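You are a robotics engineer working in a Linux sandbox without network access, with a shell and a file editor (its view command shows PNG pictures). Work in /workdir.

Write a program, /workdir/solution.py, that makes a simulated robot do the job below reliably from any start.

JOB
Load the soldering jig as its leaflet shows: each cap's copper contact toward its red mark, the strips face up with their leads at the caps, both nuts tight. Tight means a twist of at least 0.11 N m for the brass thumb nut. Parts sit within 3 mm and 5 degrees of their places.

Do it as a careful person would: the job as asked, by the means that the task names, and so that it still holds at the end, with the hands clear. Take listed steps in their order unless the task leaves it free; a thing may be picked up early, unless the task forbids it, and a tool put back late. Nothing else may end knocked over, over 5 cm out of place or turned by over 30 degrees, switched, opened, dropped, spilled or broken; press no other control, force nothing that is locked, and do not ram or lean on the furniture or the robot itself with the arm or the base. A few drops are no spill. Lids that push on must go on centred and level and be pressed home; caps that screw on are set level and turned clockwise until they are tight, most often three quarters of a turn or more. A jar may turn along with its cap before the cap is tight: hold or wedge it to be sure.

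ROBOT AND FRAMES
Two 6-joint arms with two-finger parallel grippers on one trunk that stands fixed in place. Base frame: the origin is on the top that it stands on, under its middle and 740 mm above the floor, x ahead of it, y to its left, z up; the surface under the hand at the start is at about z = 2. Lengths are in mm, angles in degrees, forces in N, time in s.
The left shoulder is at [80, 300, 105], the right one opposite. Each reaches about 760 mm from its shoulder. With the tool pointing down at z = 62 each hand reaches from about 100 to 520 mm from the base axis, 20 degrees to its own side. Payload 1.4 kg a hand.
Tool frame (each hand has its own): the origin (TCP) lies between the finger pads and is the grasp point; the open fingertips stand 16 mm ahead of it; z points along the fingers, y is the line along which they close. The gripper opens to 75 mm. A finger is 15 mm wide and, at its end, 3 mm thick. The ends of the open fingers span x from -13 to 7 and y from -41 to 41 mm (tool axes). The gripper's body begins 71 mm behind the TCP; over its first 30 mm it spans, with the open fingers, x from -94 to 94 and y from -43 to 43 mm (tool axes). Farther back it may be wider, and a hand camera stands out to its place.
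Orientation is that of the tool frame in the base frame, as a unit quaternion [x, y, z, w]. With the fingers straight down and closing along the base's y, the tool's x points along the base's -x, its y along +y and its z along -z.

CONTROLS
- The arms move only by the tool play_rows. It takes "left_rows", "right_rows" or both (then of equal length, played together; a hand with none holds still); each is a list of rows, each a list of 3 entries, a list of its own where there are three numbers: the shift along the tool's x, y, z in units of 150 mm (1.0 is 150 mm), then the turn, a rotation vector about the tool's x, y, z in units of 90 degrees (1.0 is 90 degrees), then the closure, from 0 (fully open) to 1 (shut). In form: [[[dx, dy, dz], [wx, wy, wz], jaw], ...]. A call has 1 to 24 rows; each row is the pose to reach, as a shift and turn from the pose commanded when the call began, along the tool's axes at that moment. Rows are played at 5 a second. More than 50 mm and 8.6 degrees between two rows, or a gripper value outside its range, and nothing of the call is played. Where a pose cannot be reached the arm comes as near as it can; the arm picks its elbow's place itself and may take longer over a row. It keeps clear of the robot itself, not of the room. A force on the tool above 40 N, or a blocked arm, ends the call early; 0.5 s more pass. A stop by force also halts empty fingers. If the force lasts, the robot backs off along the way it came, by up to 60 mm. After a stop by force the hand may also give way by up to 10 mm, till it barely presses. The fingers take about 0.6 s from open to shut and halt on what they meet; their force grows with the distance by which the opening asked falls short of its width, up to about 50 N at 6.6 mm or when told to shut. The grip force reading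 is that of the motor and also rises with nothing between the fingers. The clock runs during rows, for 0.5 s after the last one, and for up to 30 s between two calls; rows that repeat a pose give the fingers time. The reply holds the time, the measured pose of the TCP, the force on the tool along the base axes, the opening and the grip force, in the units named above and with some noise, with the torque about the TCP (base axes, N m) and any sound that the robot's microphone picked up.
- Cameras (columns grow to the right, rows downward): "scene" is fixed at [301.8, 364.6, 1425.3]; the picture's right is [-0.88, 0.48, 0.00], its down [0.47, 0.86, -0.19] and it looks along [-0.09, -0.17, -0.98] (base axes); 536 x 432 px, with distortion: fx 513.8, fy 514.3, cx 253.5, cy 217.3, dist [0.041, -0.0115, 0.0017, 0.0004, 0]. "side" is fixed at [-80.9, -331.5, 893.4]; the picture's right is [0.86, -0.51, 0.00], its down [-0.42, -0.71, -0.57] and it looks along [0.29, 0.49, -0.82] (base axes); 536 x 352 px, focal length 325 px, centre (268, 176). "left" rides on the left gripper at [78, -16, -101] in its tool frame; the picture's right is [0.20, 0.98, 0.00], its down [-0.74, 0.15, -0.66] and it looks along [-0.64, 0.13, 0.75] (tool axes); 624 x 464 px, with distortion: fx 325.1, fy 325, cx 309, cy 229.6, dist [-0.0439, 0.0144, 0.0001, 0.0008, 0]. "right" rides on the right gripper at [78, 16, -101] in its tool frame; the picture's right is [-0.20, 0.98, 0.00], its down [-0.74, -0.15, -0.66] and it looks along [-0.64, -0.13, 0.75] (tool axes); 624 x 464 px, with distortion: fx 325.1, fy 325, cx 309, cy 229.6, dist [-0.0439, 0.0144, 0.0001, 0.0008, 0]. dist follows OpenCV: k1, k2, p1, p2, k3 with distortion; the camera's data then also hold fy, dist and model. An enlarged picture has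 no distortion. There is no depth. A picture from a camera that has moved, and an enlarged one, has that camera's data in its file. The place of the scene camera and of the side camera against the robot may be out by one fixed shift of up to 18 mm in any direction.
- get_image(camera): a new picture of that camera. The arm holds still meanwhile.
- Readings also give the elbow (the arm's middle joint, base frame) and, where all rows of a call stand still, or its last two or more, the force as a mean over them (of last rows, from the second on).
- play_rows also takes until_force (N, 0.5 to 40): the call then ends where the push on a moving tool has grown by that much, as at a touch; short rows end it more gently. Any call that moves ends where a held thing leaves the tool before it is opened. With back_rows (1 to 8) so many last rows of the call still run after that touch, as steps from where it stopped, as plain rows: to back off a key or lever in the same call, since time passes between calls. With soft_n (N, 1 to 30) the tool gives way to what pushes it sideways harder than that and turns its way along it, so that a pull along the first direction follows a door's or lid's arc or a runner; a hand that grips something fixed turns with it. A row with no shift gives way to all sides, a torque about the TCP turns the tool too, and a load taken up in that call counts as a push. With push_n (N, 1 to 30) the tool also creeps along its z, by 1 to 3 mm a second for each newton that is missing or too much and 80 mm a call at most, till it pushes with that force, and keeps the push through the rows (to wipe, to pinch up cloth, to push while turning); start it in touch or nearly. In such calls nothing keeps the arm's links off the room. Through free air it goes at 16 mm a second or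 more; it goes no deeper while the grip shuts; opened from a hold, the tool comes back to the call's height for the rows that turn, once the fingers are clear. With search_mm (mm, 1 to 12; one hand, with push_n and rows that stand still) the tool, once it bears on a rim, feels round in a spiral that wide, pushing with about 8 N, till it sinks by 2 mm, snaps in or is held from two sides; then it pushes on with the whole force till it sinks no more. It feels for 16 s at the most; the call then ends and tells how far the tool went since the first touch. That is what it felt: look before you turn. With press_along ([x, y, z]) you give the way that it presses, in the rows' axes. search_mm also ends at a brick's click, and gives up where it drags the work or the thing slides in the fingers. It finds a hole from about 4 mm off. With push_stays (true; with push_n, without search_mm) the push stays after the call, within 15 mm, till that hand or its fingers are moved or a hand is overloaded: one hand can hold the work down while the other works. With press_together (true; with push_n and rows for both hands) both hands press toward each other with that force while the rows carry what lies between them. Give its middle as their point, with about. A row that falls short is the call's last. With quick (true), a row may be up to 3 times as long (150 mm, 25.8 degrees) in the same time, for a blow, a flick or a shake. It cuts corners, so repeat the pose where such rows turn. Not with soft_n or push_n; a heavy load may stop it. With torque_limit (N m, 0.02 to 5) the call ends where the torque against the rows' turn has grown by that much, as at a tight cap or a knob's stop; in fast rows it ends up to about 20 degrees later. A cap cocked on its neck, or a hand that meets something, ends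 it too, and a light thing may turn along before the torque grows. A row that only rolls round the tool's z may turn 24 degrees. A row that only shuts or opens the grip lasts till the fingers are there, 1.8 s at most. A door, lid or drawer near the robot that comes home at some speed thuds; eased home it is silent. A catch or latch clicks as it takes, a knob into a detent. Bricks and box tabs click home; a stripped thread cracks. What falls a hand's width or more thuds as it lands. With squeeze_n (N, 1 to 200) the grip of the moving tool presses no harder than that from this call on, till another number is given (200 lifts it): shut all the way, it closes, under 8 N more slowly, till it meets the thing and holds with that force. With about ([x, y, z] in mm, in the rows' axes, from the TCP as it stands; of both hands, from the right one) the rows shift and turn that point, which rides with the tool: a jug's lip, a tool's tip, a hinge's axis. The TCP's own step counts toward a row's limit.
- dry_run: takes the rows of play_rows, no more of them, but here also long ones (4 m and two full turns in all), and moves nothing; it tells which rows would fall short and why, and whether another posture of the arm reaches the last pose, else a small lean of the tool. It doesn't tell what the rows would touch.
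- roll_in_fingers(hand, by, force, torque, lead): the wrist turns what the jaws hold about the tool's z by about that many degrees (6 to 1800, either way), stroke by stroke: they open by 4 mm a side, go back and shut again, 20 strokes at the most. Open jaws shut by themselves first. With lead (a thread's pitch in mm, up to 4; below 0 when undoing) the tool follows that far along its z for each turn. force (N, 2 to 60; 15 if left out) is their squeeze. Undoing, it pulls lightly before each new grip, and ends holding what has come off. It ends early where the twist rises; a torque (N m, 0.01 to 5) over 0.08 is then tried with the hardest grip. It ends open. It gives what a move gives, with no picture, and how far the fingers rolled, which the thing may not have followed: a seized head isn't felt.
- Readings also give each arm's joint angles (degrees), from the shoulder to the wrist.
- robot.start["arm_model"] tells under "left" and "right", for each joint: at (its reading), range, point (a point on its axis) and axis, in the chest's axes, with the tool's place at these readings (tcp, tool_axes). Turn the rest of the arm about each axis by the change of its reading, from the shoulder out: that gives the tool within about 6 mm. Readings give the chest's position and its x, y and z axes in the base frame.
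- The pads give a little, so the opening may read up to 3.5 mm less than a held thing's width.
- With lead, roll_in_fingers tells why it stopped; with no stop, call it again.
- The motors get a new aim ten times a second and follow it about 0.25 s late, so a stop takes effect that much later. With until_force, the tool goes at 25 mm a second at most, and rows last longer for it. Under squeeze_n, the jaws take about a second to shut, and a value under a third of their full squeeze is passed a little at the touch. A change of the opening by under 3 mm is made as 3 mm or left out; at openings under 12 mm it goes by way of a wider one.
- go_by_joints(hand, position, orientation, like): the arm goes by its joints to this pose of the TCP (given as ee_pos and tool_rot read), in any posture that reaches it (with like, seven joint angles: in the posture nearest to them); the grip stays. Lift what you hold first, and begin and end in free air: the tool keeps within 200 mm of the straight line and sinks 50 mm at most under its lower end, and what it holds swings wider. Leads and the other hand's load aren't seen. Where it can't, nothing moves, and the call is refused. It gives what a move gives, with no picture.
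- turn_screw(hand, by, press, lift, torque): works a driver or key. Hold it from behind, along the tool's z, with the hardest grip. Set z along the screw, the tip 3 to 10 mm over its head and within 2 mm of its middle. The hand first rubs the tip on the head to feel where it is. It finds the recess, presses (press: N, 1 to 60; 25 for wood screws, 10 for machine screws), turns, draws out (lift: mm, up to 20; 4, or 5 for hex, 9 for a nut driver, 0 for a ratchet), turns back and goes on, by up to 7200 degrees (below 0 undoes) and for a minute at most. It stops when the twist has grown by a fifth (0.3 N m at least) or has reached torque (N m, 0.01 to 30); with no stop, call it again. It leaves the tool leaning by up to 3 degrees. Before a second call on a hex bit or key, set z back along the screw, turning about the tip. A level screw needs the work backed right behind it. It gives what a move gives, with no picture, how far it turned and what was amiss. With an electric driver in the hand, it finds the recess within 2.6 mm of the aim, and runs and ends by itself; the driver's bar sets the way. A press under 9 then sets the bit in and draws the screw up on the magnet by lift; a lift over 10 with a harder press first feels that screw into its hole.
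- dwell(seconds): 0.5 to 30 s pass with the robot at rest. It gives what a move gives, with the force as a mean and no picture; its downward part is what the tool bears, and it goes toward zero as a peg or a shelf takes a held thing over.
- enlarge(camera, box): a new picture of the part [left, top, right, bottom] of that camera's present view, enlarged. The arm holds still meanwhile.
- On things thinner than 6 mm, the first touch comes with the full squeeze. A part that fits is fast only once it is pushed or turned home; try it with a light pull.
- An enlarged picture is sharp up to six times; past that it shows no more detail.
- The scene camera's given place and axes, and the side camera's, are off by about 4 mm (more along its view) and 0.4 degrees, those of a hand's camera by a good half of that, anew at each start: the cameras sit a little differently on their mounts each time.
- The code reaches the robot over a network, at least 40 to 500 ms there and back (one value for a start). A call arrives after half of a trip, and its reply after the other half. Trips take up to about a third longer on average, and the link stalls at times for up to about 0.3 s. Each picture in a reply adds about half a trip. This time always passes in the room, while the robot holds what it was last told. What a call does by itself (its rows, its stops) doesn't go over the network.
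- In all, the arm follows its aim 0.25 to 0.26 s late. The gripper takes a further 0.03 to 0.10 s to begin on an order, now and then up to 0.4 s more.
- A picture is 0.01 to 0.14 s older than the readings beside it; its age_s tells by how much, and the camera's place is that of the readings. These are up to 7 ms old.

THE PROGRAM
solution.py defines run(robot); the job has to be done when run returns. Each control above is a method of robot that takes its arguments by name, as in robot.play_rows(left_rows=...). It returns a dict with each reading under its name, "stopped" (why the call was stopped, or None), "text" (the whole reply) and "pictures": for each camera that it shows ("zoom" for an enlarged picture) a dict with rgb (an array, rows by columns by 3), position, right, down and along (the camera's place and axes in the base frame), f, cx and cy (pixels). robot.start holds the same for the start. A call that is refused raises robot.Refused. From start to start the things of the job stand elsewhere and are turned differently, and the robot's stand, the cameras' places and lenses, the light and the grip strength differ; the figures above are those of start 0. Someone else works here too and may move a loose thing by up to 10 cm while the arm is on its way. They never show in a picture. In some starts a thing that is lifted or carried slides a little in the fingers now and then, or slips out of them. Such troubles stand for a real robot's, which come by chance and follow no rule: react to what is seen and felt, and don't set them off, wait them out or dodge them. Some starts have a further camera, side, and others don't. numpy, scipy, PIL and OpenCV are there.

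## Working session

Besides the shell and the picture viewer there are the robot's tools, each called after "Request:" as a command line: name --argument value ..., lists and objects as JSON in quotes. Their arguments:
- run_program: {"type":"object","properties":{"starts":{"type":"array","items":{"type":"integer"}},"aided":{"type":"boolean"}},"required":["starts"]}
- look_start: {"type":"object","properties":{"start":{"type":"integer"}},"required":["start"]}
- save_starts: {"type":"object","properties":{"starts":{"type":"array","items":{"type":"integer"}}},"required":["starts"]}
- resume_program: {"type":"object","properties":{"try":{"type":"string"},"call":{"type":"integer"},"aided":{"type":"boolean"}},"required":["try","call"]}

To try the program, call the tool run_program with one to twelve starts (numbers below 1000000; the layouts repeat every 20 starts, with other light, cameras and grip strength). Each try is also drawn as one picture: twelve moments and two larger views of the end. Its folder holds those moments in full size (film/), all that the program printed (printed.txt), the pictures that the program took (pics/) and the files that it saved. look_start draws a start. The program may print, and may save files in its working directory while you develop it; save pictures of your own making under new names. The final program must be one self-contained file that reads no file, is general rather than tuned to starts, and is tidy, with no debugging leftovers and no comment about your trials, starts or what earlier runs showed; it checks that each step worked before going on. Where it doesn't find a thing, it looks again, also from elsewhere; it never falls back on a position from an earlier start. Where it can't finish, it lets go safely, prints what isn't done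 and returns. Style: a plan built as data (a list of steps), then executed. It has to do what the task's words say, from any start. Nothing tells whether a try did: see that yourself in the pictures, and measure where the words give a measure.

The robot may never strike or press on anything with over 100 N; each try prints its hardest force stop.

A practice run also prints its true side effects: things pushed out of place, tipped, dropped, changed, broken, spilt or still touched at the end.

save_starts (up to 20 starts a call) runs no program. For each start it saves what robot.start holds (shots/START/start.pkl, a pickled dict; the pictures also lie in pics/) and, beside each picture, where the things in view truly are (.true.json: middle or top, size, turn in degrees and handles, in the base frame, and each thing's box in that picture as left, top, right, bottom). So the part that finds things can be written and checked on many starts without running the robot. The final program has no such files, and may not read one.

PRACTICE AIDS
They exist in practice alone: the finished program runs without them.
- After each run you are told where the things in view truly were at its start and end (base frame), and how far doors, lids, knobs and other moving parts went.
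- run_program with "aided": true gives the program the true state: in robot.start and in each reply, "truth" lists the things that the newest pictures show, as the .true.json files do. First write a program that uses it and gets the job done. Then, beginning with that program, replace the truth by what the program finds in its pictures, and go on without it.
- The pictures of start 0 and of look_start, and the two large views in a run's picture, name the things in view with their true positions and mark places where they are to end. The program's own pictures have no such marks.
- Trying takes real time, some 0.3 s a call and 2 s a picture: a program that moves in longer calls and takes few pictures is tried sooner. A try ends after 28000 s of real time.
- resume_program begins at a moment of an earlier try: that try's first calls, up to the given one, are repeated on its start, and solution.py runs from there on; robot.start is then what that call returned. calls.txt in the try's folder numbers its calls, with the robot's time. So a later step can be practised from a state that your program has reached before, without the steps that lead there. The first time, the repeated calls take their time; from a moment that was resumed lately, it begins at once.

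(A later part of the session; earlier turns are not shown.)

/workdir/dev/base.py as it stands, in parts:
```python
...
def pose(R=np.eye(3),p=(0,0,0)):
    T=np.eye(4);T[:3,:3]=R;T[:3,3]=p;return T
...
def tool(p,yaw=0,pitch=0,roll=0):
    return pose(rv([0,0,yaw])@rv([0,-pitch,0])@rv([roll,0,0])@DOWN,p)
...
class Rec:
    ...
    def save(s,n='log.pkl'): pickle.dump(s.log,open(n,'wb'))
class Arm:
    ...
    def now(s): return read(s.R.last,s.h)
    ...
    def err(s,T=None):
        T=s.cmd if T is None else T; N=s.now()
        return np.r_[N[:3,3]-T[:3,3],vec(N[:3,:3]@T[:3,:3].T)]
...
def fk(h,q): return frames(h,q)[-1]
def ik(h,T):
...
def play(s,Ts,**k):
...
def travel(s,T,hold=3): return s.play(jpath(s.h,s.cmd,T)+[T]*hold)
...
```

View /tmp/a.png

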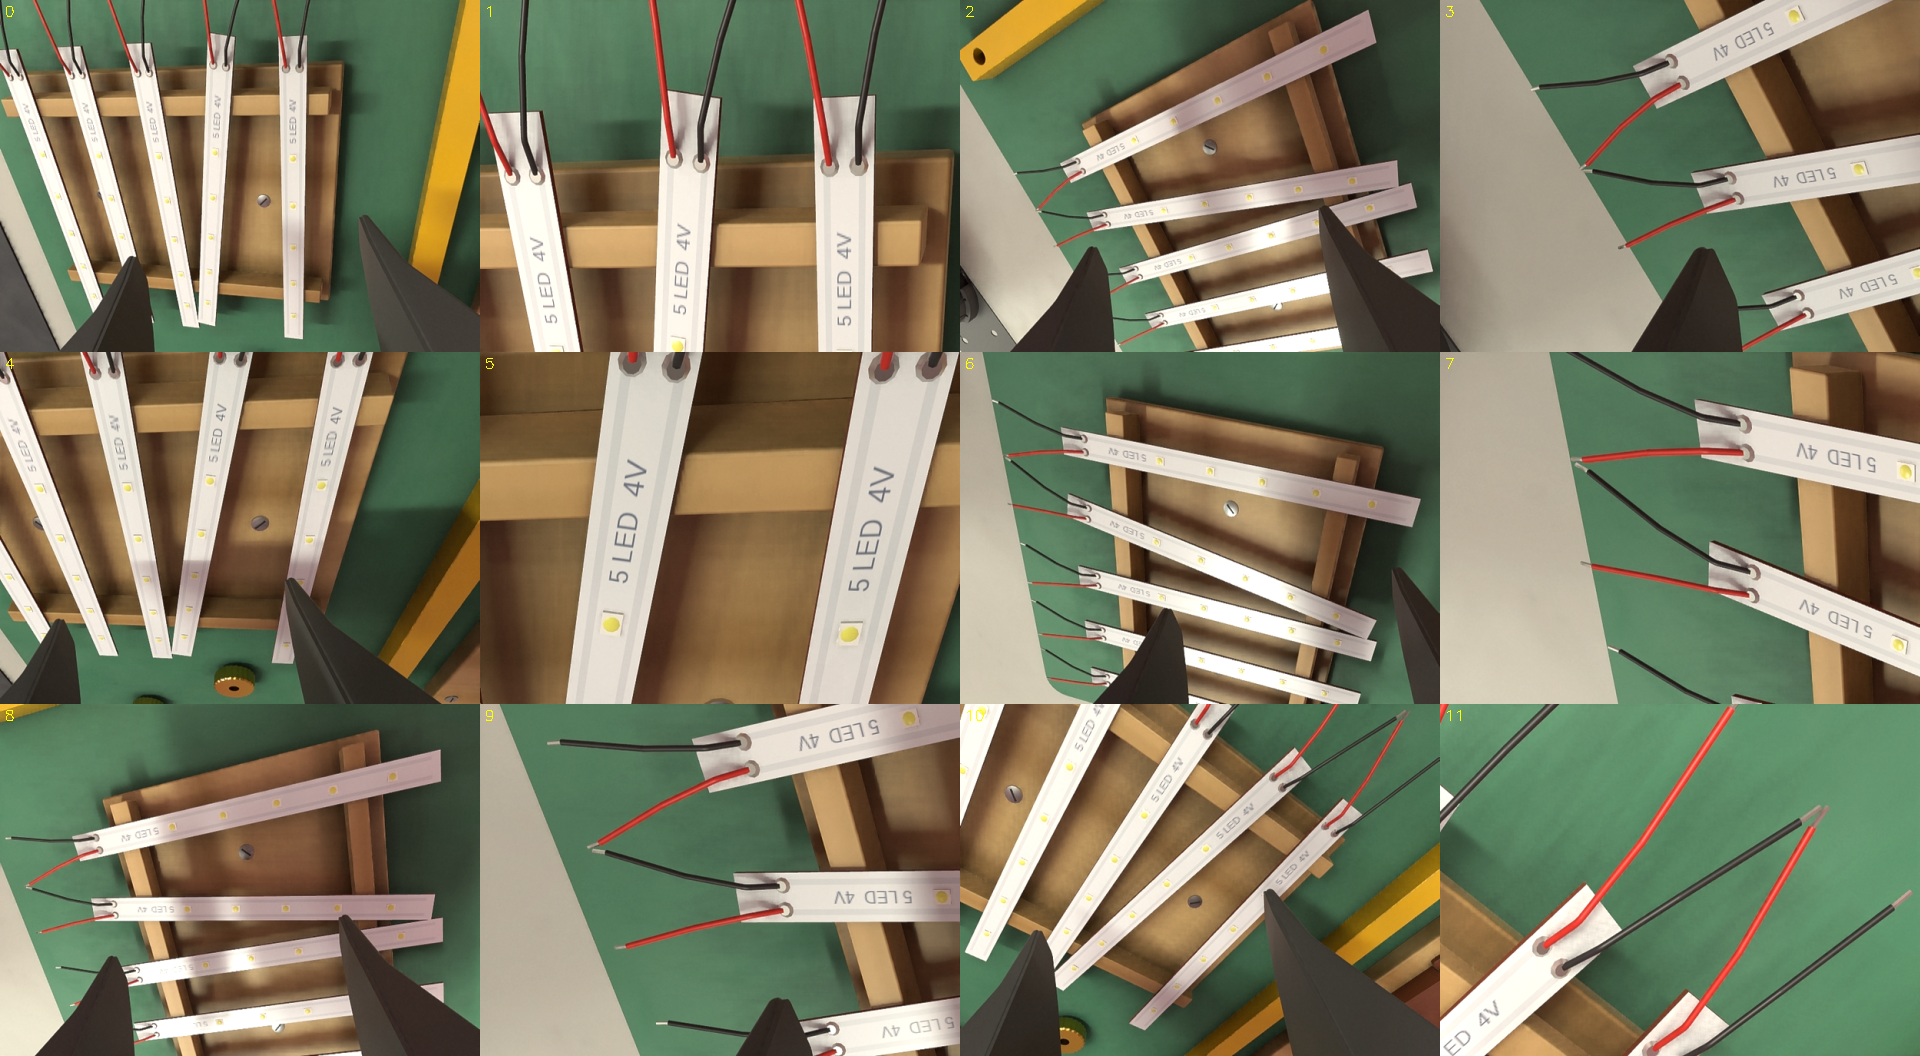

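View /tmp/b.png

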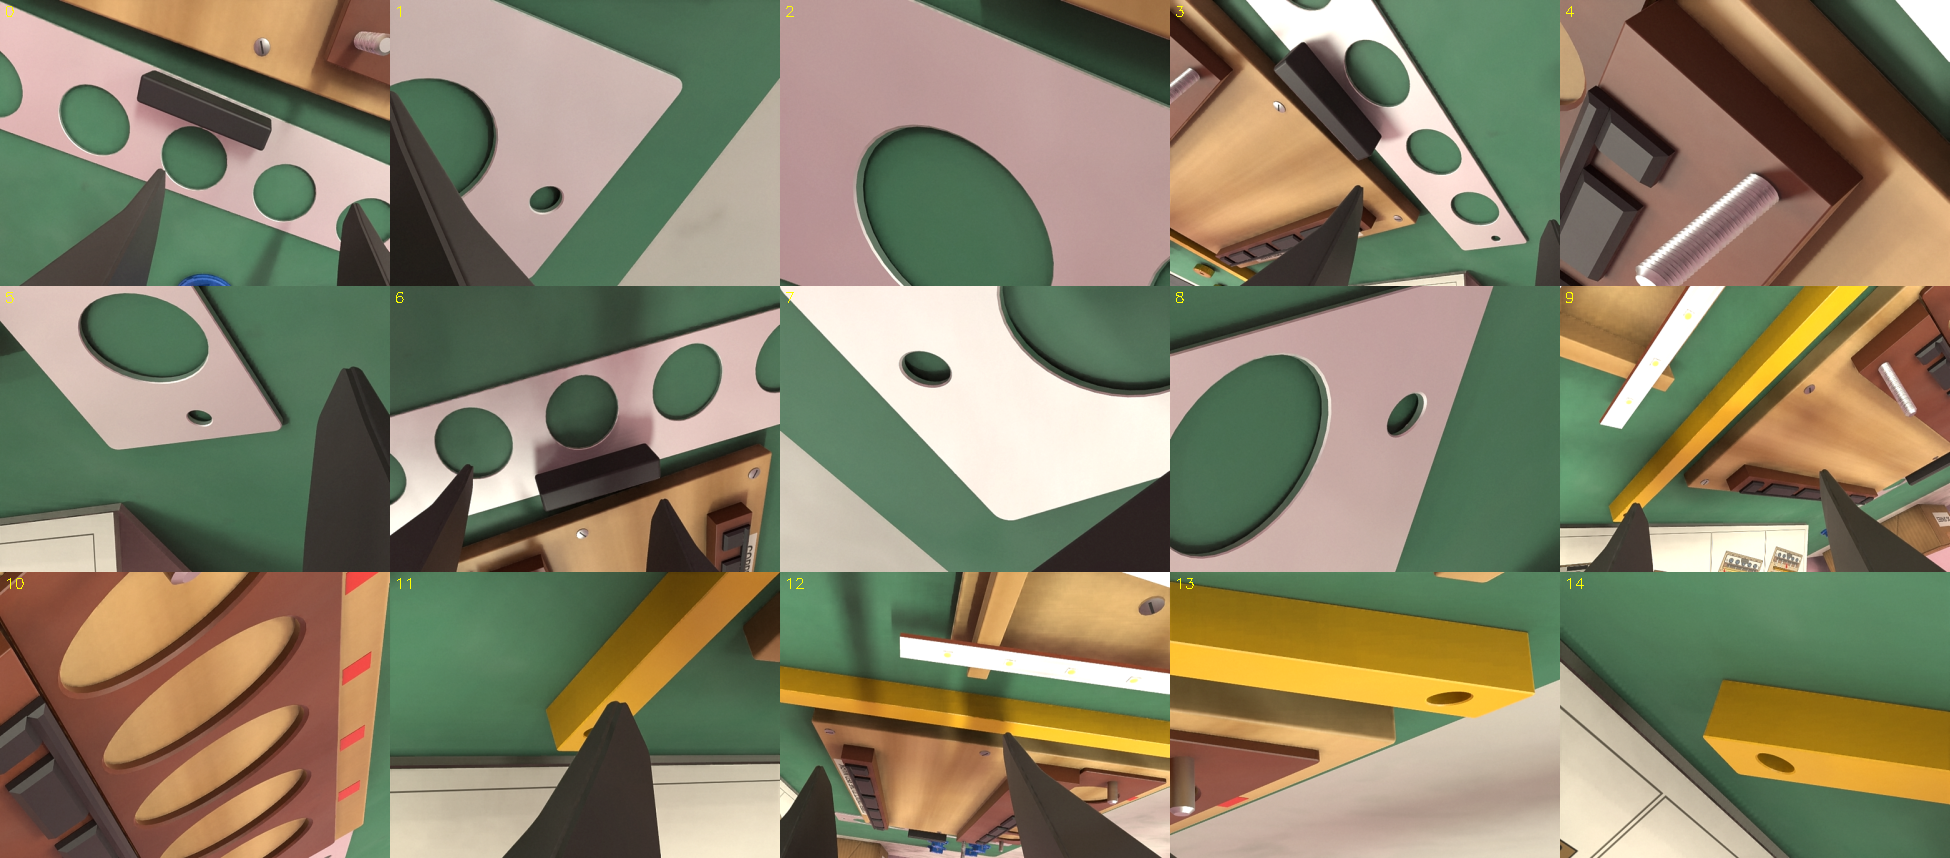

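```bash
cd /workdir && cat > dev/e4.py <<'E'
def run(robot):
    R=Rec(robot); rng=np.random.default_rng(2); L=Arm(R,'left'); h='left'
    def e(T): return np.r_[ik(h,L.now())-ik(h,T)],L.err(T)[:3]
    try:
        for k in range(3):
            T=tool([rng.uniform(250,350),rng.uniform(-50,200),90],rng.uniform(-90,0)); L.travel(T,0); print('dwell',*e(T))
            for i in range(8): R.dwell(seconds=.5 if i<5 else 3); print('   ',R.last['time'],*e(T))
        for k in range(3):
            T=tool([rng.uniform(250,350),rng.uniform(-50,200),90],rng.uniform(-90,0)); L.travel(T,6); print('iter',*e(T))
            for i in range(8):
                q=ik(h,L.cmd)-.7*e(T)[0]; L.play([fk(h,q)]*4); print('   ',R.last['time'],*e(T),ik(h,L.cmd)-ik(h,T))
        for k in range(6):
            T=tool([rng.uniform(250,350),rng.uniform(-50,200),90],rng.uniform(-90,0)); L.travel(T,6); print('dither',*e(T))
            for amp in (.5,.5,1.):
                q=ik(h,T); L.play([fk(h,q+amp*np.array([.6,.6,.8,1.5,1.5,1.5])*(1-i/14)*(-1)**i) for i in range(14)]+[T]*2); print('   ',R.last['time'],*e(T))
        for k in range(3):
            T=tool([rng.uniform(250,350),rng.uniform(-50,200),100],rng.uniform(-90,0)); L.travel(T,6); print('descend',*e(T))
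            for i in range(6):
                U=T.copy(); T=pose(p=[0,0,-3])@T; L.play([pose(p=[0,0,-j*.5])@U for j in range(1,7)]); print('   ',R.last['time'],*e(T))
    finally: R.save()
E
cat dev/base.py dev/vis0.py dev/fit0.py dev/e4.py > solution.py
```

```text
(no output)
```

Request:
run_program --starts '[11]'

```text
start 11: the program ran to its end; ended at 245 s after 99 calls; force stops 0; side effects: none; picture: runs/007_start11/film.png
truly, at the start (base frame, mm): blue switch cap middle [256.0, 280.0, 8.0], turned 42.0 degrees; short led strip middle [309.0, -264.0, 27.0], turned 180.0 degrees; blue switch cap middle [257.0, 356.0, 8.0], turned 108.0 degrees; short led strip middle [309.0, -295.0, 27.0], turned 180.0 degrees; blue switch cap middle [333.0, 295.0, 8.0], turned 29.0 degrees; short led strip middle [309.0, -326.0, 27.0], turned 180.0 degrees; blue switch cap middle [327.0, 386.0, 8.0], turned 67.0 degrees; short led strip middle [309.0, -357.0, 27.0], turned 180.0 degrees; blue switch cap middle [563.0, 265.0, 8.0], turned -157.0 degrees; short led strip middle [309.0, -388.0, 27.0], turned 180.0 degrees; keeper plate middle [362.0, 194.0, 13.0], turned -4.0 degrees; pressure bar middle [363.0, -199.0, 9.0], turned 0.0 degrees; brass thumb nut middle [447.0, -288.0, 9.0], turned 63.0 degrees; brass thumb nut middle [498.0, -352.0, 9.0], turned 111.0 degrees; scrap tray middle [315.0, -570.0, 16.0], turned -87.0 degrees; jig leaflet middle [633.0, -72.0, 135.0], turned -90.0 degrees
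truly, at the end (base frame, mm): blue switch cap middle [256.0, 280.0, 8.0], turned 42.0 degrees; short led strip middle [309.0, -264.0, 27.0], turned 180.0 degrees; blue switch cap middle [257.0, 356.0, 8.0], turned 108.0 degrees; short led strip middle [309.0, -295.0, 27.0], turned 180.0 degrees; blue switch cap middle [333.0, 295.0, 8.0], turned 29.0 degrees; short led strip middle [309.0, -326.0, 27.0], turned 180.0 degrees; blue switch cap middle [327.0, 386.0, 8.0], turned 67.0 degrees; short led strip middle [309.0, -357.0, 27.0], turned 180.0 degrees; blue switch cap middle [563.0, 265.0, 8.0], turned -157.0 degrees; short led strip middle [309.0, -388.0, 27.0], turned 180.0 degrees; keeper plate middle [362.0, 194.0, 13.0], turned -4.0 degrees; pressure bar middle [363.0, -199.0, 9.0], turned 0.0 degrees; brass thumb nut middle [447.0, -288.0, 9.0], turned 63.0 degrees; brass thumb nut middle [498.0, -352.0, 9.0], turned 111.0 degrees; scrap tray middle [315.0, -570.0, 16.0], turned -87.0 degrees; jig leaflet middle [633.0, -72.0, 135.0], turned -90.0 degrees
  0.3 ]
dither [ 0.19 -0.13  0.19  0.27 -0.16 -0.25] [-1.71  1.25  0.  ]
    145.4 [ 0.04 -0.06  0.02  0.16 -0.01  0.07] [-0.51  0.55  0.3 ]
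    149.5 [-0.01  0.12 -0.08  0.21  0.08  0.02] [-0.31  0.45  0.  ]
    153.6 [-0.   -0.07 -0.03  0.11  0.    0.03] [-0.21  0.15  0.5 ]
dither [-0.08 -0.85  1.29 -1.08 -0.2  -0.32] [-1.08 -0.8   0.3 ]
    160.8 [ 0.01  0.    0.49 -0.02  0.   -0.23] [-1.08  1.4  -1.8 ]
    164.8 [-0.03 -0.2   0.99 -0.32  0.   -0.03] [-1.48  1.6  -2.5 ]
    168.8 [-0.13 -0.    0.44  0.03  0.   -0.05] [-1.78  0.8  -1.6 ]
dither [-0.31  0.18  0.11  0.28  0.31  0.06] [-1.69  0.59 -0.9 ]
    176.3 [-0.06 -0.02  0.19  0.15  0.26 -0.06] [-1.09  1.19 -0.5 ]
    180.4 [ 0.02  0.18 -0.08  0.18  0.15  0.02] [-0.09  0.69 -0.3 ]
    184.5 [-0.14 -0.05  0.03  0.16  0.08  0.  ] [-0.89  0.09  0.2 ]
dither [ 0.01 -0.05 -0.28 -0.06 -0.16 -0.42] [ 0.68 -1.41  1.2 ]
    191.4 [ 0.01 -0.04  0.24 -0.08 -0.02 -0.07] [-0.62  0.39 -0.7 ]
    195.4 [ 0.07 -0.06  0.16 -0.09  0.   -0.01] [-0.02  0.49 -0.3 ]
    199.4 [ 0.06  0.11 -0.19  0.19 -0.02  0.14] [0.28 0.29 0.2 ]
descend [ 0.03  0.29 -0.11 -0.28  0.06  0.6 ] [ 1.64 -0.26 -1.3 ]
    204.8 [ 0.08 -0.02  0.3   0.24 -0.03  0.53] [-1.56  2.04 -0.8 ]
    206.8 [-0.04  0.08 -0.02  0.35  0.03  0.41] [-1.16  1.04 -0.1 ]
    208.8 [ 0.03 -0.01 -0.11  0.53  0.03  0.47] [-1.16  1.54  0.8 ]
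    210.9 [ 0.04 -0.02 -0.27  0.65 -0.07  0.49] [-1.06  1.24  1.6 ]
    213.0 [ 0.11 -0.08 -0.11  0.54 -0.07  0.44] [-1.06  1.64  1.2 ]
    215.0 [ 0.13 -0.08 -0.13  0.56 -0.07  0.47] [-0.96  1.74  1.3 ]
descend [-0.3   0.44 -0.31 -0.08  0.22 -0.87] [ 0.78 -2.06 -0.8 ]
    219.7 [-0.11  0.24 -0.12  0.38  0.13 -0.57] [-1.22  0.04 -0.3 ]
    221.7 [-0.04 -0.03 -0.01  0.42  0.15 -0.36] [-1.52  0.84  0.5 ]
    223.8 [-0.07 -0.07  0.02  0.32  0.18 -0.39] [-1.32  0.64  0.5 ]
    225.8 [-0.07 -0.2  -0.07  0.4   0.09 -0.39] [-1.32  0.34  1.4 ]
    227.9 [ 0.04 -0.17 -0.24  0.54  0.09 -0.28] [-0.82  0.74  2.  ]
    229.9 [ 0.04 -0.29  0.06  0.36  0.09 -0.29] [-1.42  1.04  1.3 ]
descend [ 0.1  -0.22  0.15 -0.34 -0.07  0.67] [1.16 0.29 0.5 ]
    234.7 [ 0.   -0.16  0.15  0.27  0.01  0.57] [-1.14  1.49  0.6 ]
    236.8 [-0.03 -0.21  0.22  0.24  0.01  0.43] [-1.44  1.39  0.6 ]
    238.8 [ 0.03 -0.21  0.17  0.4  -0.04  0.38] [-1.64  1.79  0.9 ]
    240.9 [-0.03 -0.23  0.18  0.41 -0.04  0.43] [-1.94  1.59  1.  ]
    242.9 [ 0.05 -0.15 -0.21  0.46 -0.05  0.39] [-0.54  0.99  2.  ]
    244.9 [ 0.01 -0.16  0.14  0.27  0.01  0.36] [-1.14  1.39  0.6 ]
```

```bash
cd /workdir && cat runs/007_start11/printed.txt
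```

```text
dwell [-0.07 -0.23  0.07  0.44 -0.38  0.82] [-2.36  1.18  1.5 ]
    3.6 [-0.19 -0.34  0.2   0.16 -0.32  0.12] [-2.56 -0.12  1.4 ]
    5.0 [-0.18 -0.35  0.25  0.13 -0.32  0.13] [-2.56 -0.02  1.3 ]
    6.4 [-0.18 -0.35  0.27  0.11 -0.32  0.13] [-2.56 -0.02  1.2 ]
    7.8 [-0.19 -0.21  0.11  0.29 -0.31  0.11] [-2.66 -0.02  1.1 ]
    9.1 [-0.18 -0.22  0.15  0.26 -0.31  0.12] [-2.66  0.08  1.  ]
    12.9 [-0.2  -0.18  0.14  0.23 -0.31 -0.01] [-2.66 -0.22  0.8 ]
    16.8 [-0.2  -0.18  0.16  0.21 -0.31 -0.01] [-2.66 -0.22  0.7 ]
    20.6 [-0.23 -0.12  0.12  0.26 -0.22 -0.04] [-2.66 -0.12  0.5 ]
dwell [-0.13  0.46 -0.65  1.47 -0.1  -1.71] [-3.49  0.27  1.4 ]
    23.1 [ 0.09  0.34 -0.42  0.64 -0.19 -0.58] [-0.79 -0.03  0.5 ]
    24.4 [ 0.09  0.31 -0.37  0.61 -0.19 -0.58] [-0.89  0.07  0.4 ]
    25.7 [ 0.09  0.31 -0.37  0.61 -0.19 -0.58] [-0.89  0.07  0.4 ]
    27.0 [ 0.09  0.31 -0.37  0.61 -0.19 -0.58] [-0.89  0.07  0.4 ]
    28.3 [ 0.09  0.28 -0.33  0.6  -0.19 -0.57] [-0.99  0.17  0.4 ]
    32.1 [ 0.09  0.28 -0.35  0.62 -0.19 -0.57] [-0.99  0.17  0.5 ]
    36.0 [ 0.09  0.28 -0.35  0.62 -0.19 -0.57] [-0.99  0.17  0.5 ]
    39.8 [ 0.06  0.19 -0.26  0.52 -0.13 -0.6 ] [-0.99  0.17  0.5 ]
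dwell [ 0.15  0.41 -0.86 -0.42 -0.2  -0.93] [ 2.31 -4.29  0.1 ]
    43.1 [ 0.05  0.42 -0.87  0.15 -0.1  -0.21] [ 1.21 -2.29  0.5 ]
    44.4 [ 0.04  0.45 -0.92  0.16 -0.1  -0.22] [ 1.21 -2.39  0.5 ]
    45.8 [ 0.04  0.45 -0.92  0.16 -0.1  -0.22] [ 1.21 -2.39  0.5 ]
    47.1 [ 0.05  0.46 -0.95  0.17 -0.1  -0.21] [ 1.31 -2.39  0.5 ]
    48.4 [ 0.05  0.46 -0.95  0.17 -0.1  -0.21] [ 1.31 -2.39  0.5 ]
    52.2 [ 0.05  0.5  -0.99  0.18 -0.1  -0.2 ] [ 1.41 -2.49  0.4 ]
    56.0 [ 0.05  0.5  -0.99  0.18 -0.1  -0.2 ] [ 1.41 -2.49  0.4 ]
    59.8 [ 0.05  0.5  -0.96  0.15 -0.1  -0.2 ] [ 1.41 -2.49  0.3 ]
iter [ 0.21  0.39 -0.07  0.15  0.07 -0.19] [ 0.46  1.33 -1.7 ]
    64.2 [ 0.03  0.1   0.03  0.1  -0.02 -0.12] [-0.44  0.43 -0.6 ] [-0.15 -0.27  0.05 -0.1  -0.05  0.13]
    65.9 [-0.12  0.08  0.05 -0.01  0.1  -0.1 ] [-0.44 -0.17 -0.6 ] [-0.16 -0.34  0.03 -0.17 -0.04  0.21]
    67.6 [-0.11 -0.06  0.05  0.02  0.11 -0.09] [-0.44 -0.07  0.2 ] [-0.08 -0.4  -0.01 -0.17 -0.11  0.28]
    69.2 [-0.11 -0.06  0.02  0.04  0.11 -0.09] [-0.44 -0.07  0.3 ] [-0.01 -0.36 -0.04 -0.18 -0.19  0.34]
    70.8 [-0.13 -0.15  0.12 -0.07  0.12 -0.11] [-0.44 -0.17  0.4 ] [ 0.07 -0.32 -0.05 -0.21 -0.27  0.4 ]
    72.4 [ 0.04 -0.04 -0.01  0.05  0.    0.15] [0.16 0.33 0.3 ] [ 0.16 -0.21 -0.14 -0.17 -0.36  0.48]
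    74.0 [ 0.04 -0.01 -0.07  0.09  0.    0.15] [0.26 0.23 0.4 ] [ 0.13 -0.18 -0.13 -0.2  -0.36  0.37]
    75.7 [ 0.09 -0.11  0.03 -0.03  0.01  0.11] [0.46 0.43 0.5 ] [ 0.1  -0.17 -0.08 -0.26 -0.36  0.26]
iter [-0.06 -0.19  0.4   0.04  0.06  0.45] [-1.36  1.38 -0.5 ]
    80.2 [-0.16 -0.2   0.08  0.03  0.14  0.25] [-0.46  0.08  0.7 ] [ 0.04  0.13 -0.28 -0.03 -0.04 -0.32]
    81.8 [ 0.    0.16 -0.25  0.11  0.11 -0.15] [ 0.64 -0.22  0.2 ] [ 0.16  0.27 -0.34 -0.05 -0.14 -0.49]
    83.5 [-0.06  0.19 -0.3   0.14  0.11 -0.31] [ 0.44 -0.62  0.3 ] [ 0.15  0.16 -0.17 -0.12 -0.21 -0.39]
    85.1 [ 0.16  0.13  0.05  0.15 -0.08 -0.19] [-0.46  0.98 -0.7 ] [ 0.19  0.03  0.04 -0.22 -0.29 -0.17]
    86.7 [ 0.16  0.13  0.05  0.15 -0.08 -0.19] [-0.46  0.98 -0.7 ] [ 0.08 -0.06  0.   -0.33 -0.23 -0.04]
    88.3 [-0.15  0.08  0.11  0.07  0.06 -0.14] [-1.06 -0.02 -0.7 ] [-0.04 -0.15 -0.03 -0.44 -0.18  0.1 ]
    90.2 [ 0.    0.21 -0.27  0.17 -0.03 -0.15] [ 0.24 -0.42  0.1 ] [ 0.07 -0.21 -0.11 -0.48 -0.22  0.2 ]
    91.8 [-0.04  0.08 -0.11 -0.07  0.03 -0.19] [ 0.44 -0.72  0.  ] [ 0.06 -0.35  0.08 -0.6  -0.2   0.3 ]
iter [-0.03  0.09  0.24  0.18  0.26  0.27] [-1.42  1.54 -1.1 ]
    96.1 [-0.02  0.03  0.12  0.11  0.19  0.17] [-0.72  0.94 -0.5 ] [ 0.02 -0.06 -0.17 -0.12 -0.18 -0.19]
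    97.8 [ 0.02 -0.06 -0.02 -0.04  0.02 -0.01] [0.28 0.04 0.3 ] [ 0.03 -0.08 -0.26 -0.2  -0.32 -0.3 ]
    99.4 [ 0.02 -0.06 -0.02 -0.04  0.02 -0.01] [0.28 0.04 0.3 ] [ 0.02 -0.04 -0.25 -0.17 -0.33 -0.3 ]
    101.0 [ 0.02 -0.06 -0.03 -0.01  0.02 -0.01] [0.28 0.04 0.4 ] [ 0.    0.   -0.24 -0.15 -0.34 -0.29]
    102.8 [ 0.01 -0.15  0.16 -0.14 -0.09 -0.02] [-0.22 -0.16  0.  ] [-0.01  0.05 -0.21 -0.14 -0.36 -0.28]
    104.4 [-0.17 -0.01 -0.24 -0.11 -0.06  0.01] [ 1.08 -1.56  0.8 ] [-0.02  0.15 -0.32 -0.04 -0.29 -0.26]
    106.2 [ 0.04  0.01 -0.28 -0.09 -0.06  0.01] [ 1.58 -0.66  0.9 ] [ 0.1   0.16 -0.16  0.04 -0.25 -0.27]
    107.8 [ 0.01 -0.02  0.01 -0.1   0.02 -0.02] [ 0.38 -0.06  0.  ] [ 0.07  0.15  0.04  0.1  -0.21 -0.27]
dither [ 0.1  -1.    1.38 -0.98 -0.23 -0.25] [-0.86  0.89  0.5 ]
    115.2 [-0.05 -0.05  0.14 -0.24 -0.06 -0.09] [-0.16 -0.71 -0.4 ]
    119.4 [-0.   -0.12  0.58 -0.16  0.12 -0.05] [-0.76  1.49 -1.5 ]
    123.4 [-0.14 -0.02 -0.16 -0.03  0.09 -0.02] [-0.06 -1.01  0.7 ]
dither [-0.22 -0.19  0.32  0.22  0.37  0.09] [-2.11  1.2  -0.2 ]
    130.5 [-0.18 -0.08 -0.1   0.14  0.25  0.12] [-0.11 -0.    0.8 ]
    134.5 [-0.05  0.03 -0.1   0.13  0.22  0.03] [0.09 0.4  0.3 ]
    138.6 [ 0.01  0.14 -0.22  0.19 -0.03  0.09] [ 0.19 -0.1   0.3 ]
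dither [ 0.19 -0.13  0.19  0.27 -0.16 -0.25] [-1.71  1.25  0.  ]
    145.4 [ 0.04 -0.06  0.02  0.16 -0.01  0.07] [-0.51  0.55  0.3 ]
    149.5 [-0.01  0.12 -0.08  0.21  0.08  0.02] [-0.31  0.45  0.  ]
    153.6 [-0.   -0.07 -0.03  0.11  0.    0.03] [-0.21  0.15  0.5 ]
dither [-0.08 -0.85  1.29 -1.08 -0.2  -0.32] [-1.08 -0.8   0.3 ]
    160.8 [ 0.01  0.    0.49 -0.02  0.   -0.23] [-1.08  1.4  -1.8 ]
    164.8 [-0.03 -0.2   0.99 -0.32  0.   -0.03] [-1.48  1.6  -2.5 ]
    168.8 [-0.13 -0.    0.44  0.03  0.   -0.05] [-1.78  0.8  -1.6 ]
dither [-0.31  0.18  0.11  0.28  0.31  0.06] [-1.69  0.59 -0.9 ]
    176.3 [-0.06 -0.02  0.19  0.15  0.26 -0.06] [-1.09  1.19 -0.5 ]
    180.4 [ 0.02  0.18 -0.08  0.18  0.15  0.02] [-0.09  0.69 -0.3 ]
    184.5 [-0.14 -0.05  0.03  0.16  0.08  0.  ] [-0.89  0.09  0.2 ]
dither [ 0.01 -0.05 -0.28 -0.06 -0.16 -0.42] [ 0.68 -1.41  1.2 ]
    191.4 [ 0.01 -0.04  0.24 -0.08 -0.02 -0.07] [-0.62  0.39 -0.7 ]
    195.4 [ 0.07 -0.06  0.16 -0.09  0.   -0.01] [-0.02  0.49 -0.3 ]
    199.4 [ 0.06  0.11 -0.19  0.19 -0.02  0.14] [0.28 0.29 0.2 ]
descend [ 0.03  0.29 -0.11 -0.28  0.06  0.6 ] [ 1.64 -0.26 -1.3 ]
    204.8 [ 0.08 -0.02  0.3   0.24 -0.03  0.53] [-1.56  2.04 -0.8 ]
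    206.8 [-0.04  0.08 -0.02  0.35  0.03  0.41] [-1.16  1.04 -0.1 ]
    208.8 [ 0.03 -0.01 -0.11  0.53  0.03  0.47] [-1.16  1.54  0.8 ]
    210.9 [ 0.04 -0.02 -0.27  0.65 -0.07  0.49] [-1.06  1.24  1.6 ]
    213.0 [ 0.11 -0.08 -0.11  0.54 -0.07  0.44] [-1.06  1.64  1.2 ]
    215.0 [ 0.13 -0.08 -0.13  0.56 -0.07  0.47] [-0.96  1.74  1.3 ]
descend [-0.3   0.44 -0.31 -0.08  0.22 -0.87] [ 0.78 -2.06 -0.8 ]
    219.7 [-0.11  0.24 -0.12  0.38  0.13 -0.57] [-1.22  0.04 -0.3 ]
    221.7 [-0.04 -0.03 -0.01  0.42  0.15 -0.36] [-1.52  0.84  0.5 ]
    223.8 [-0.07 -0.07  0.02  0.32  0.18 -0.39] [-1.32  0.64  0.5 ]
    225.8 [-0.07 -0.2  -0.07  0.4   0.09 -0.39] [-1.32  0.34  1.4 ]
    227.9 [ 0.04 -0.17 -0.24  0.54  0.09 -0.28] [-0.82  0.74  2.  ]
    229.9 [ 0.04 -0.29  0.06  0.36  0.09 -0.29] [-1.42  1.04  1.3 ]
descend [ 0.1  -0.22  0.15 -0.34 -0.07  0.67] [1.16 0.29 0.5 ]
    234.7 [ 0.   -0.16  0.15  0.27  0.01  0.57] [-1.14  1.49  0.6 ]
    236.8 [-0.03 -0.21  0.22  0.24  0.01  0.43] [-1.44  1.39  0.6 ]
    238.8 [ 0.03 -0.21  0.17  0.4  -0.04  0.38] [-1.64  1.79  0.9 ]
    240.9 [-0.03 -0.23  0.18  0.41 -0.04  0.43] [-1.94  1.59  1.  ]
    242.9 [ 0.05 -0.15 -0.21  0.46 -0.05  0.39] [-0.54  0.99  2.  ]
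    244.9 [ 0.01 -0.16  0.14  0.27  0.01  0.36] [-1.14  1.39  0.6 ]
```

```bash
cd /workdir; ls; ls dev runs; cat dev/base.py
```

```text
dev
pics
runs
shots
solution.py
start0
dev:
ba.py
base.py
e1.py
e2.py
e3.py
e4.py
fit0.py
jig0.py
l6.py
mont.py
vis0.py

runs:
002_start11
003_start9
004_start11
005_start11
006_start11
007_start11
import numpy as np, cv2, pickle, time
from scipy.spatial.transform import Rotation as Rot
np.set_printoptions(precision=2,suppress=True,linewidth=170)
def rv(v): return Rot.from_rotvec(np.radians(v)).as_matrix()
def vec(R): return np.degrees(Rot.from_matrix(R).as_rotvec())
def pose(R=np.eye(3),p=(0,0,0)):
    T=np.eye(4);T[:3,:3]=R;T[:3,3]=p;return T
inv=np.linalg.inv
DOWN=np.diag([-1.,1,-1])
def tool(p,yaw=0,pitch=0,roll=0):
    return pose(rv([0,0,yaw])@rv([0,-pitch,0])@rv([roll,0,0])@DOWN,p)
def read(r,h): return pose(Rot.from_quat(r[h+'_tool_rot']).as_matrix(),r[h+'_ee_pos'])
class Rec:
    def __init__(s,robot): s.r=robot; s.log=[('start',{},robot.start,0)]; s.last=robot.start
    def __getattr__(s,n):
        def f(**k):
            t=time.time(); r=getattr(s.r,n)(**k); s.log.append((n,k,r,time.time()-t))
            if 'left_ee_pos' in r: s.last=r
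            return r
        return f
    def save(s,n='log.pkl'): pickle.dump(s.log,open(n,'wb'))
class Arm:
    def __init__(s,R,h): s.R=R;s.h=h;s.cmd=read(R.last,h);s.jaw=0
    def now(s): return read(s.R.last,s.h)
    def joints(s,T):
        r=s.R.go_by_joints(hand=s.h,position=T[:3,3].tolist(),orientation=Rot.from_matrix(T[:3,:3]).as_quat().tolist()); s.cmd=T.copy(); return r
    def move(s,T,step=30,astep=7,hold=0,**k):
        D=inv(s.cmd)@T; d=D[:3,3]; w=vec(D[:3,:3])
        n=int(max(1,np.ceil(np.linalg.norm(d)/step),np.ceil(np.linalg.norm(w)/astep)))
        if n+hold>24:
            s.move(s.cmd@pose(rv(w/2),d/2),step,astep,**k); return s.move(T,step,astep,hold,**k)
        rows=[[(d*min(1,i/n)/150).tolist(),(w*min(1,i/n)/90).tolist(),s.jaw] for i in range(1,n+hold+1)]
        r=s.R.play_rows(**{s.h+'_rows':rows},**k); s.cmd=T.copy()
        if r['stopped']: print('STOPPED',r['stopped'])
        return r
    def err(s,T=None):
        T=s.cmd if T is None else T; N=s.now()
        return np.r_[N[:3,3]-T[:3,3],vec(N[:3,:3]@T[:3,:3].T)]
SIDE={'left':1,'right':-1}
LO=np.array([-148,-88,2,-88,-88,-118.]);HI=np.array([148,118,175,88,88,118.])
def canon(r,h):
    q=r[h+'_joint angles'];s=SIDE[h]
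    return np.array([-s*q[0],q[1],q[3],q[4],s*(q[5]-90),-s*q[6]])
def frames(h,q):
    T=pose(rv([0,0,q[0]]),[60,300*SIDE[h],105]);F=[T]
    for w,p in (([0,q[1],0],[20,0,0]),([0,q[2]-90,0],[0,0,264]),([0,q[3],0],[245,0,60]),([0,0,q[4]],[74,0,0]),([q[5],0,0],[0,0,0])):
        T=T@pose(rv(w),p);F.append(T)
    F.append(T@pose(np.array([[0,0,1],[0,1,0],[-1,0,0.]]),[166.3,0,-44]))
    return F
def fk(h,q): return frames(h,q)[-1]
def ik(h,T):
    x,z=T[:3,0],T[:3,2]; w=T[:3,3]-166.3*z-44*x-[60,300*SIDE[h],105]
    a=np.arctan2(w[1],w[0]); u=np.array([np.cos(a),np.sin(a),0]); n=np.array([-u[1],u[0],0])
    b=np.arcsin(np.clip(z@n,-1,1)); t=np.arctan2(z@u,z[2])%(2*np.pi)
    r=w@u-20-74*np.sin(t); hh=w[2]-74*np.cos(t); D=np.hypot(r,hh); l2=np.hypot(245,60)
    c=(D*D-264**2-l2**2)/(2*264*l2)
    if abs(c)>1: return None
    e=np.arccos(c); q2=np.arctan2(r,hh)-np.arctan2(l2*np.sin(e),264+l2*c); q4=e+np.arctan2(60,245)
    q=np.degrees([a,q2,q4,t-q2-q4,b,0]); X=fk(h,q)
    q[5]=np.degrees(np.arctan2(x@X[:3,1],x@X[:3,0]))
    return q
def margin(h,T):
    q=ik(h,T)
    return -99 if q is None else min((q-LO).min(),(HI-q).min(),q[2]-25)
def play(s,Ts,**k):
    r=None
    for i in range(0,len(Ts),24):
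        c=Ts[i:i+24]; rows=[]
        for T in c:
            D=inv(s.cmd)@T; rows.append([(D[:3,3]/150).tolist(),(vec(D[:3,:3])/90).tolist(),s.jaw])
        r=s.R.play_rows(**{s.h+'_rows':rows},**k); s.cmd=c[-1].copy()
        if r['stopped']: print('STOPPED',r['stopped']); break
    return r
def jpath(h,A,B):
    a,b=ik(h,A),ik(h,B)
    for n in range(1,200):
        Ts=[fk(h,a+(b-a)*i/n) for i in range(n+1)]
        if all(np.linalg.norm((inv(P)@Q)[:3,3])<40 and np.linalg.norm(vec((inv(P)@Q)[:3,:3]))<8 for P,Q in zip(Ts,Ts[1:])): return Ts[1:]
Arm.play=play
def travel(s,T,hold=3): return s.play(jpath(s.h,s.cmd,T)+[T]*hold)
Arm.travel=travel
def campose(p): return pose(np.c_[p['right'],p['down'],p['along']],p['position'])
def jaws(s,w,**k):
    s.jaw=float(np.clip(1-w/75,0,1)); return s.play([s.cmd]*5,**k)
Arm.jaws=jaws
def zoomat(R,cam,p,X,half):
    u,v=project(p,X); H,W=p['rgb'].shape[:2]; hw=half*W/H
    u=np.clip(u,hw,W-hw);v=np.clip(v,half,H-half)
    return R.enlarge(camera=cam,box=[int(u-hw),int(v-half),int(u+hw),int(v+half)])['pictures']['zoom']
```

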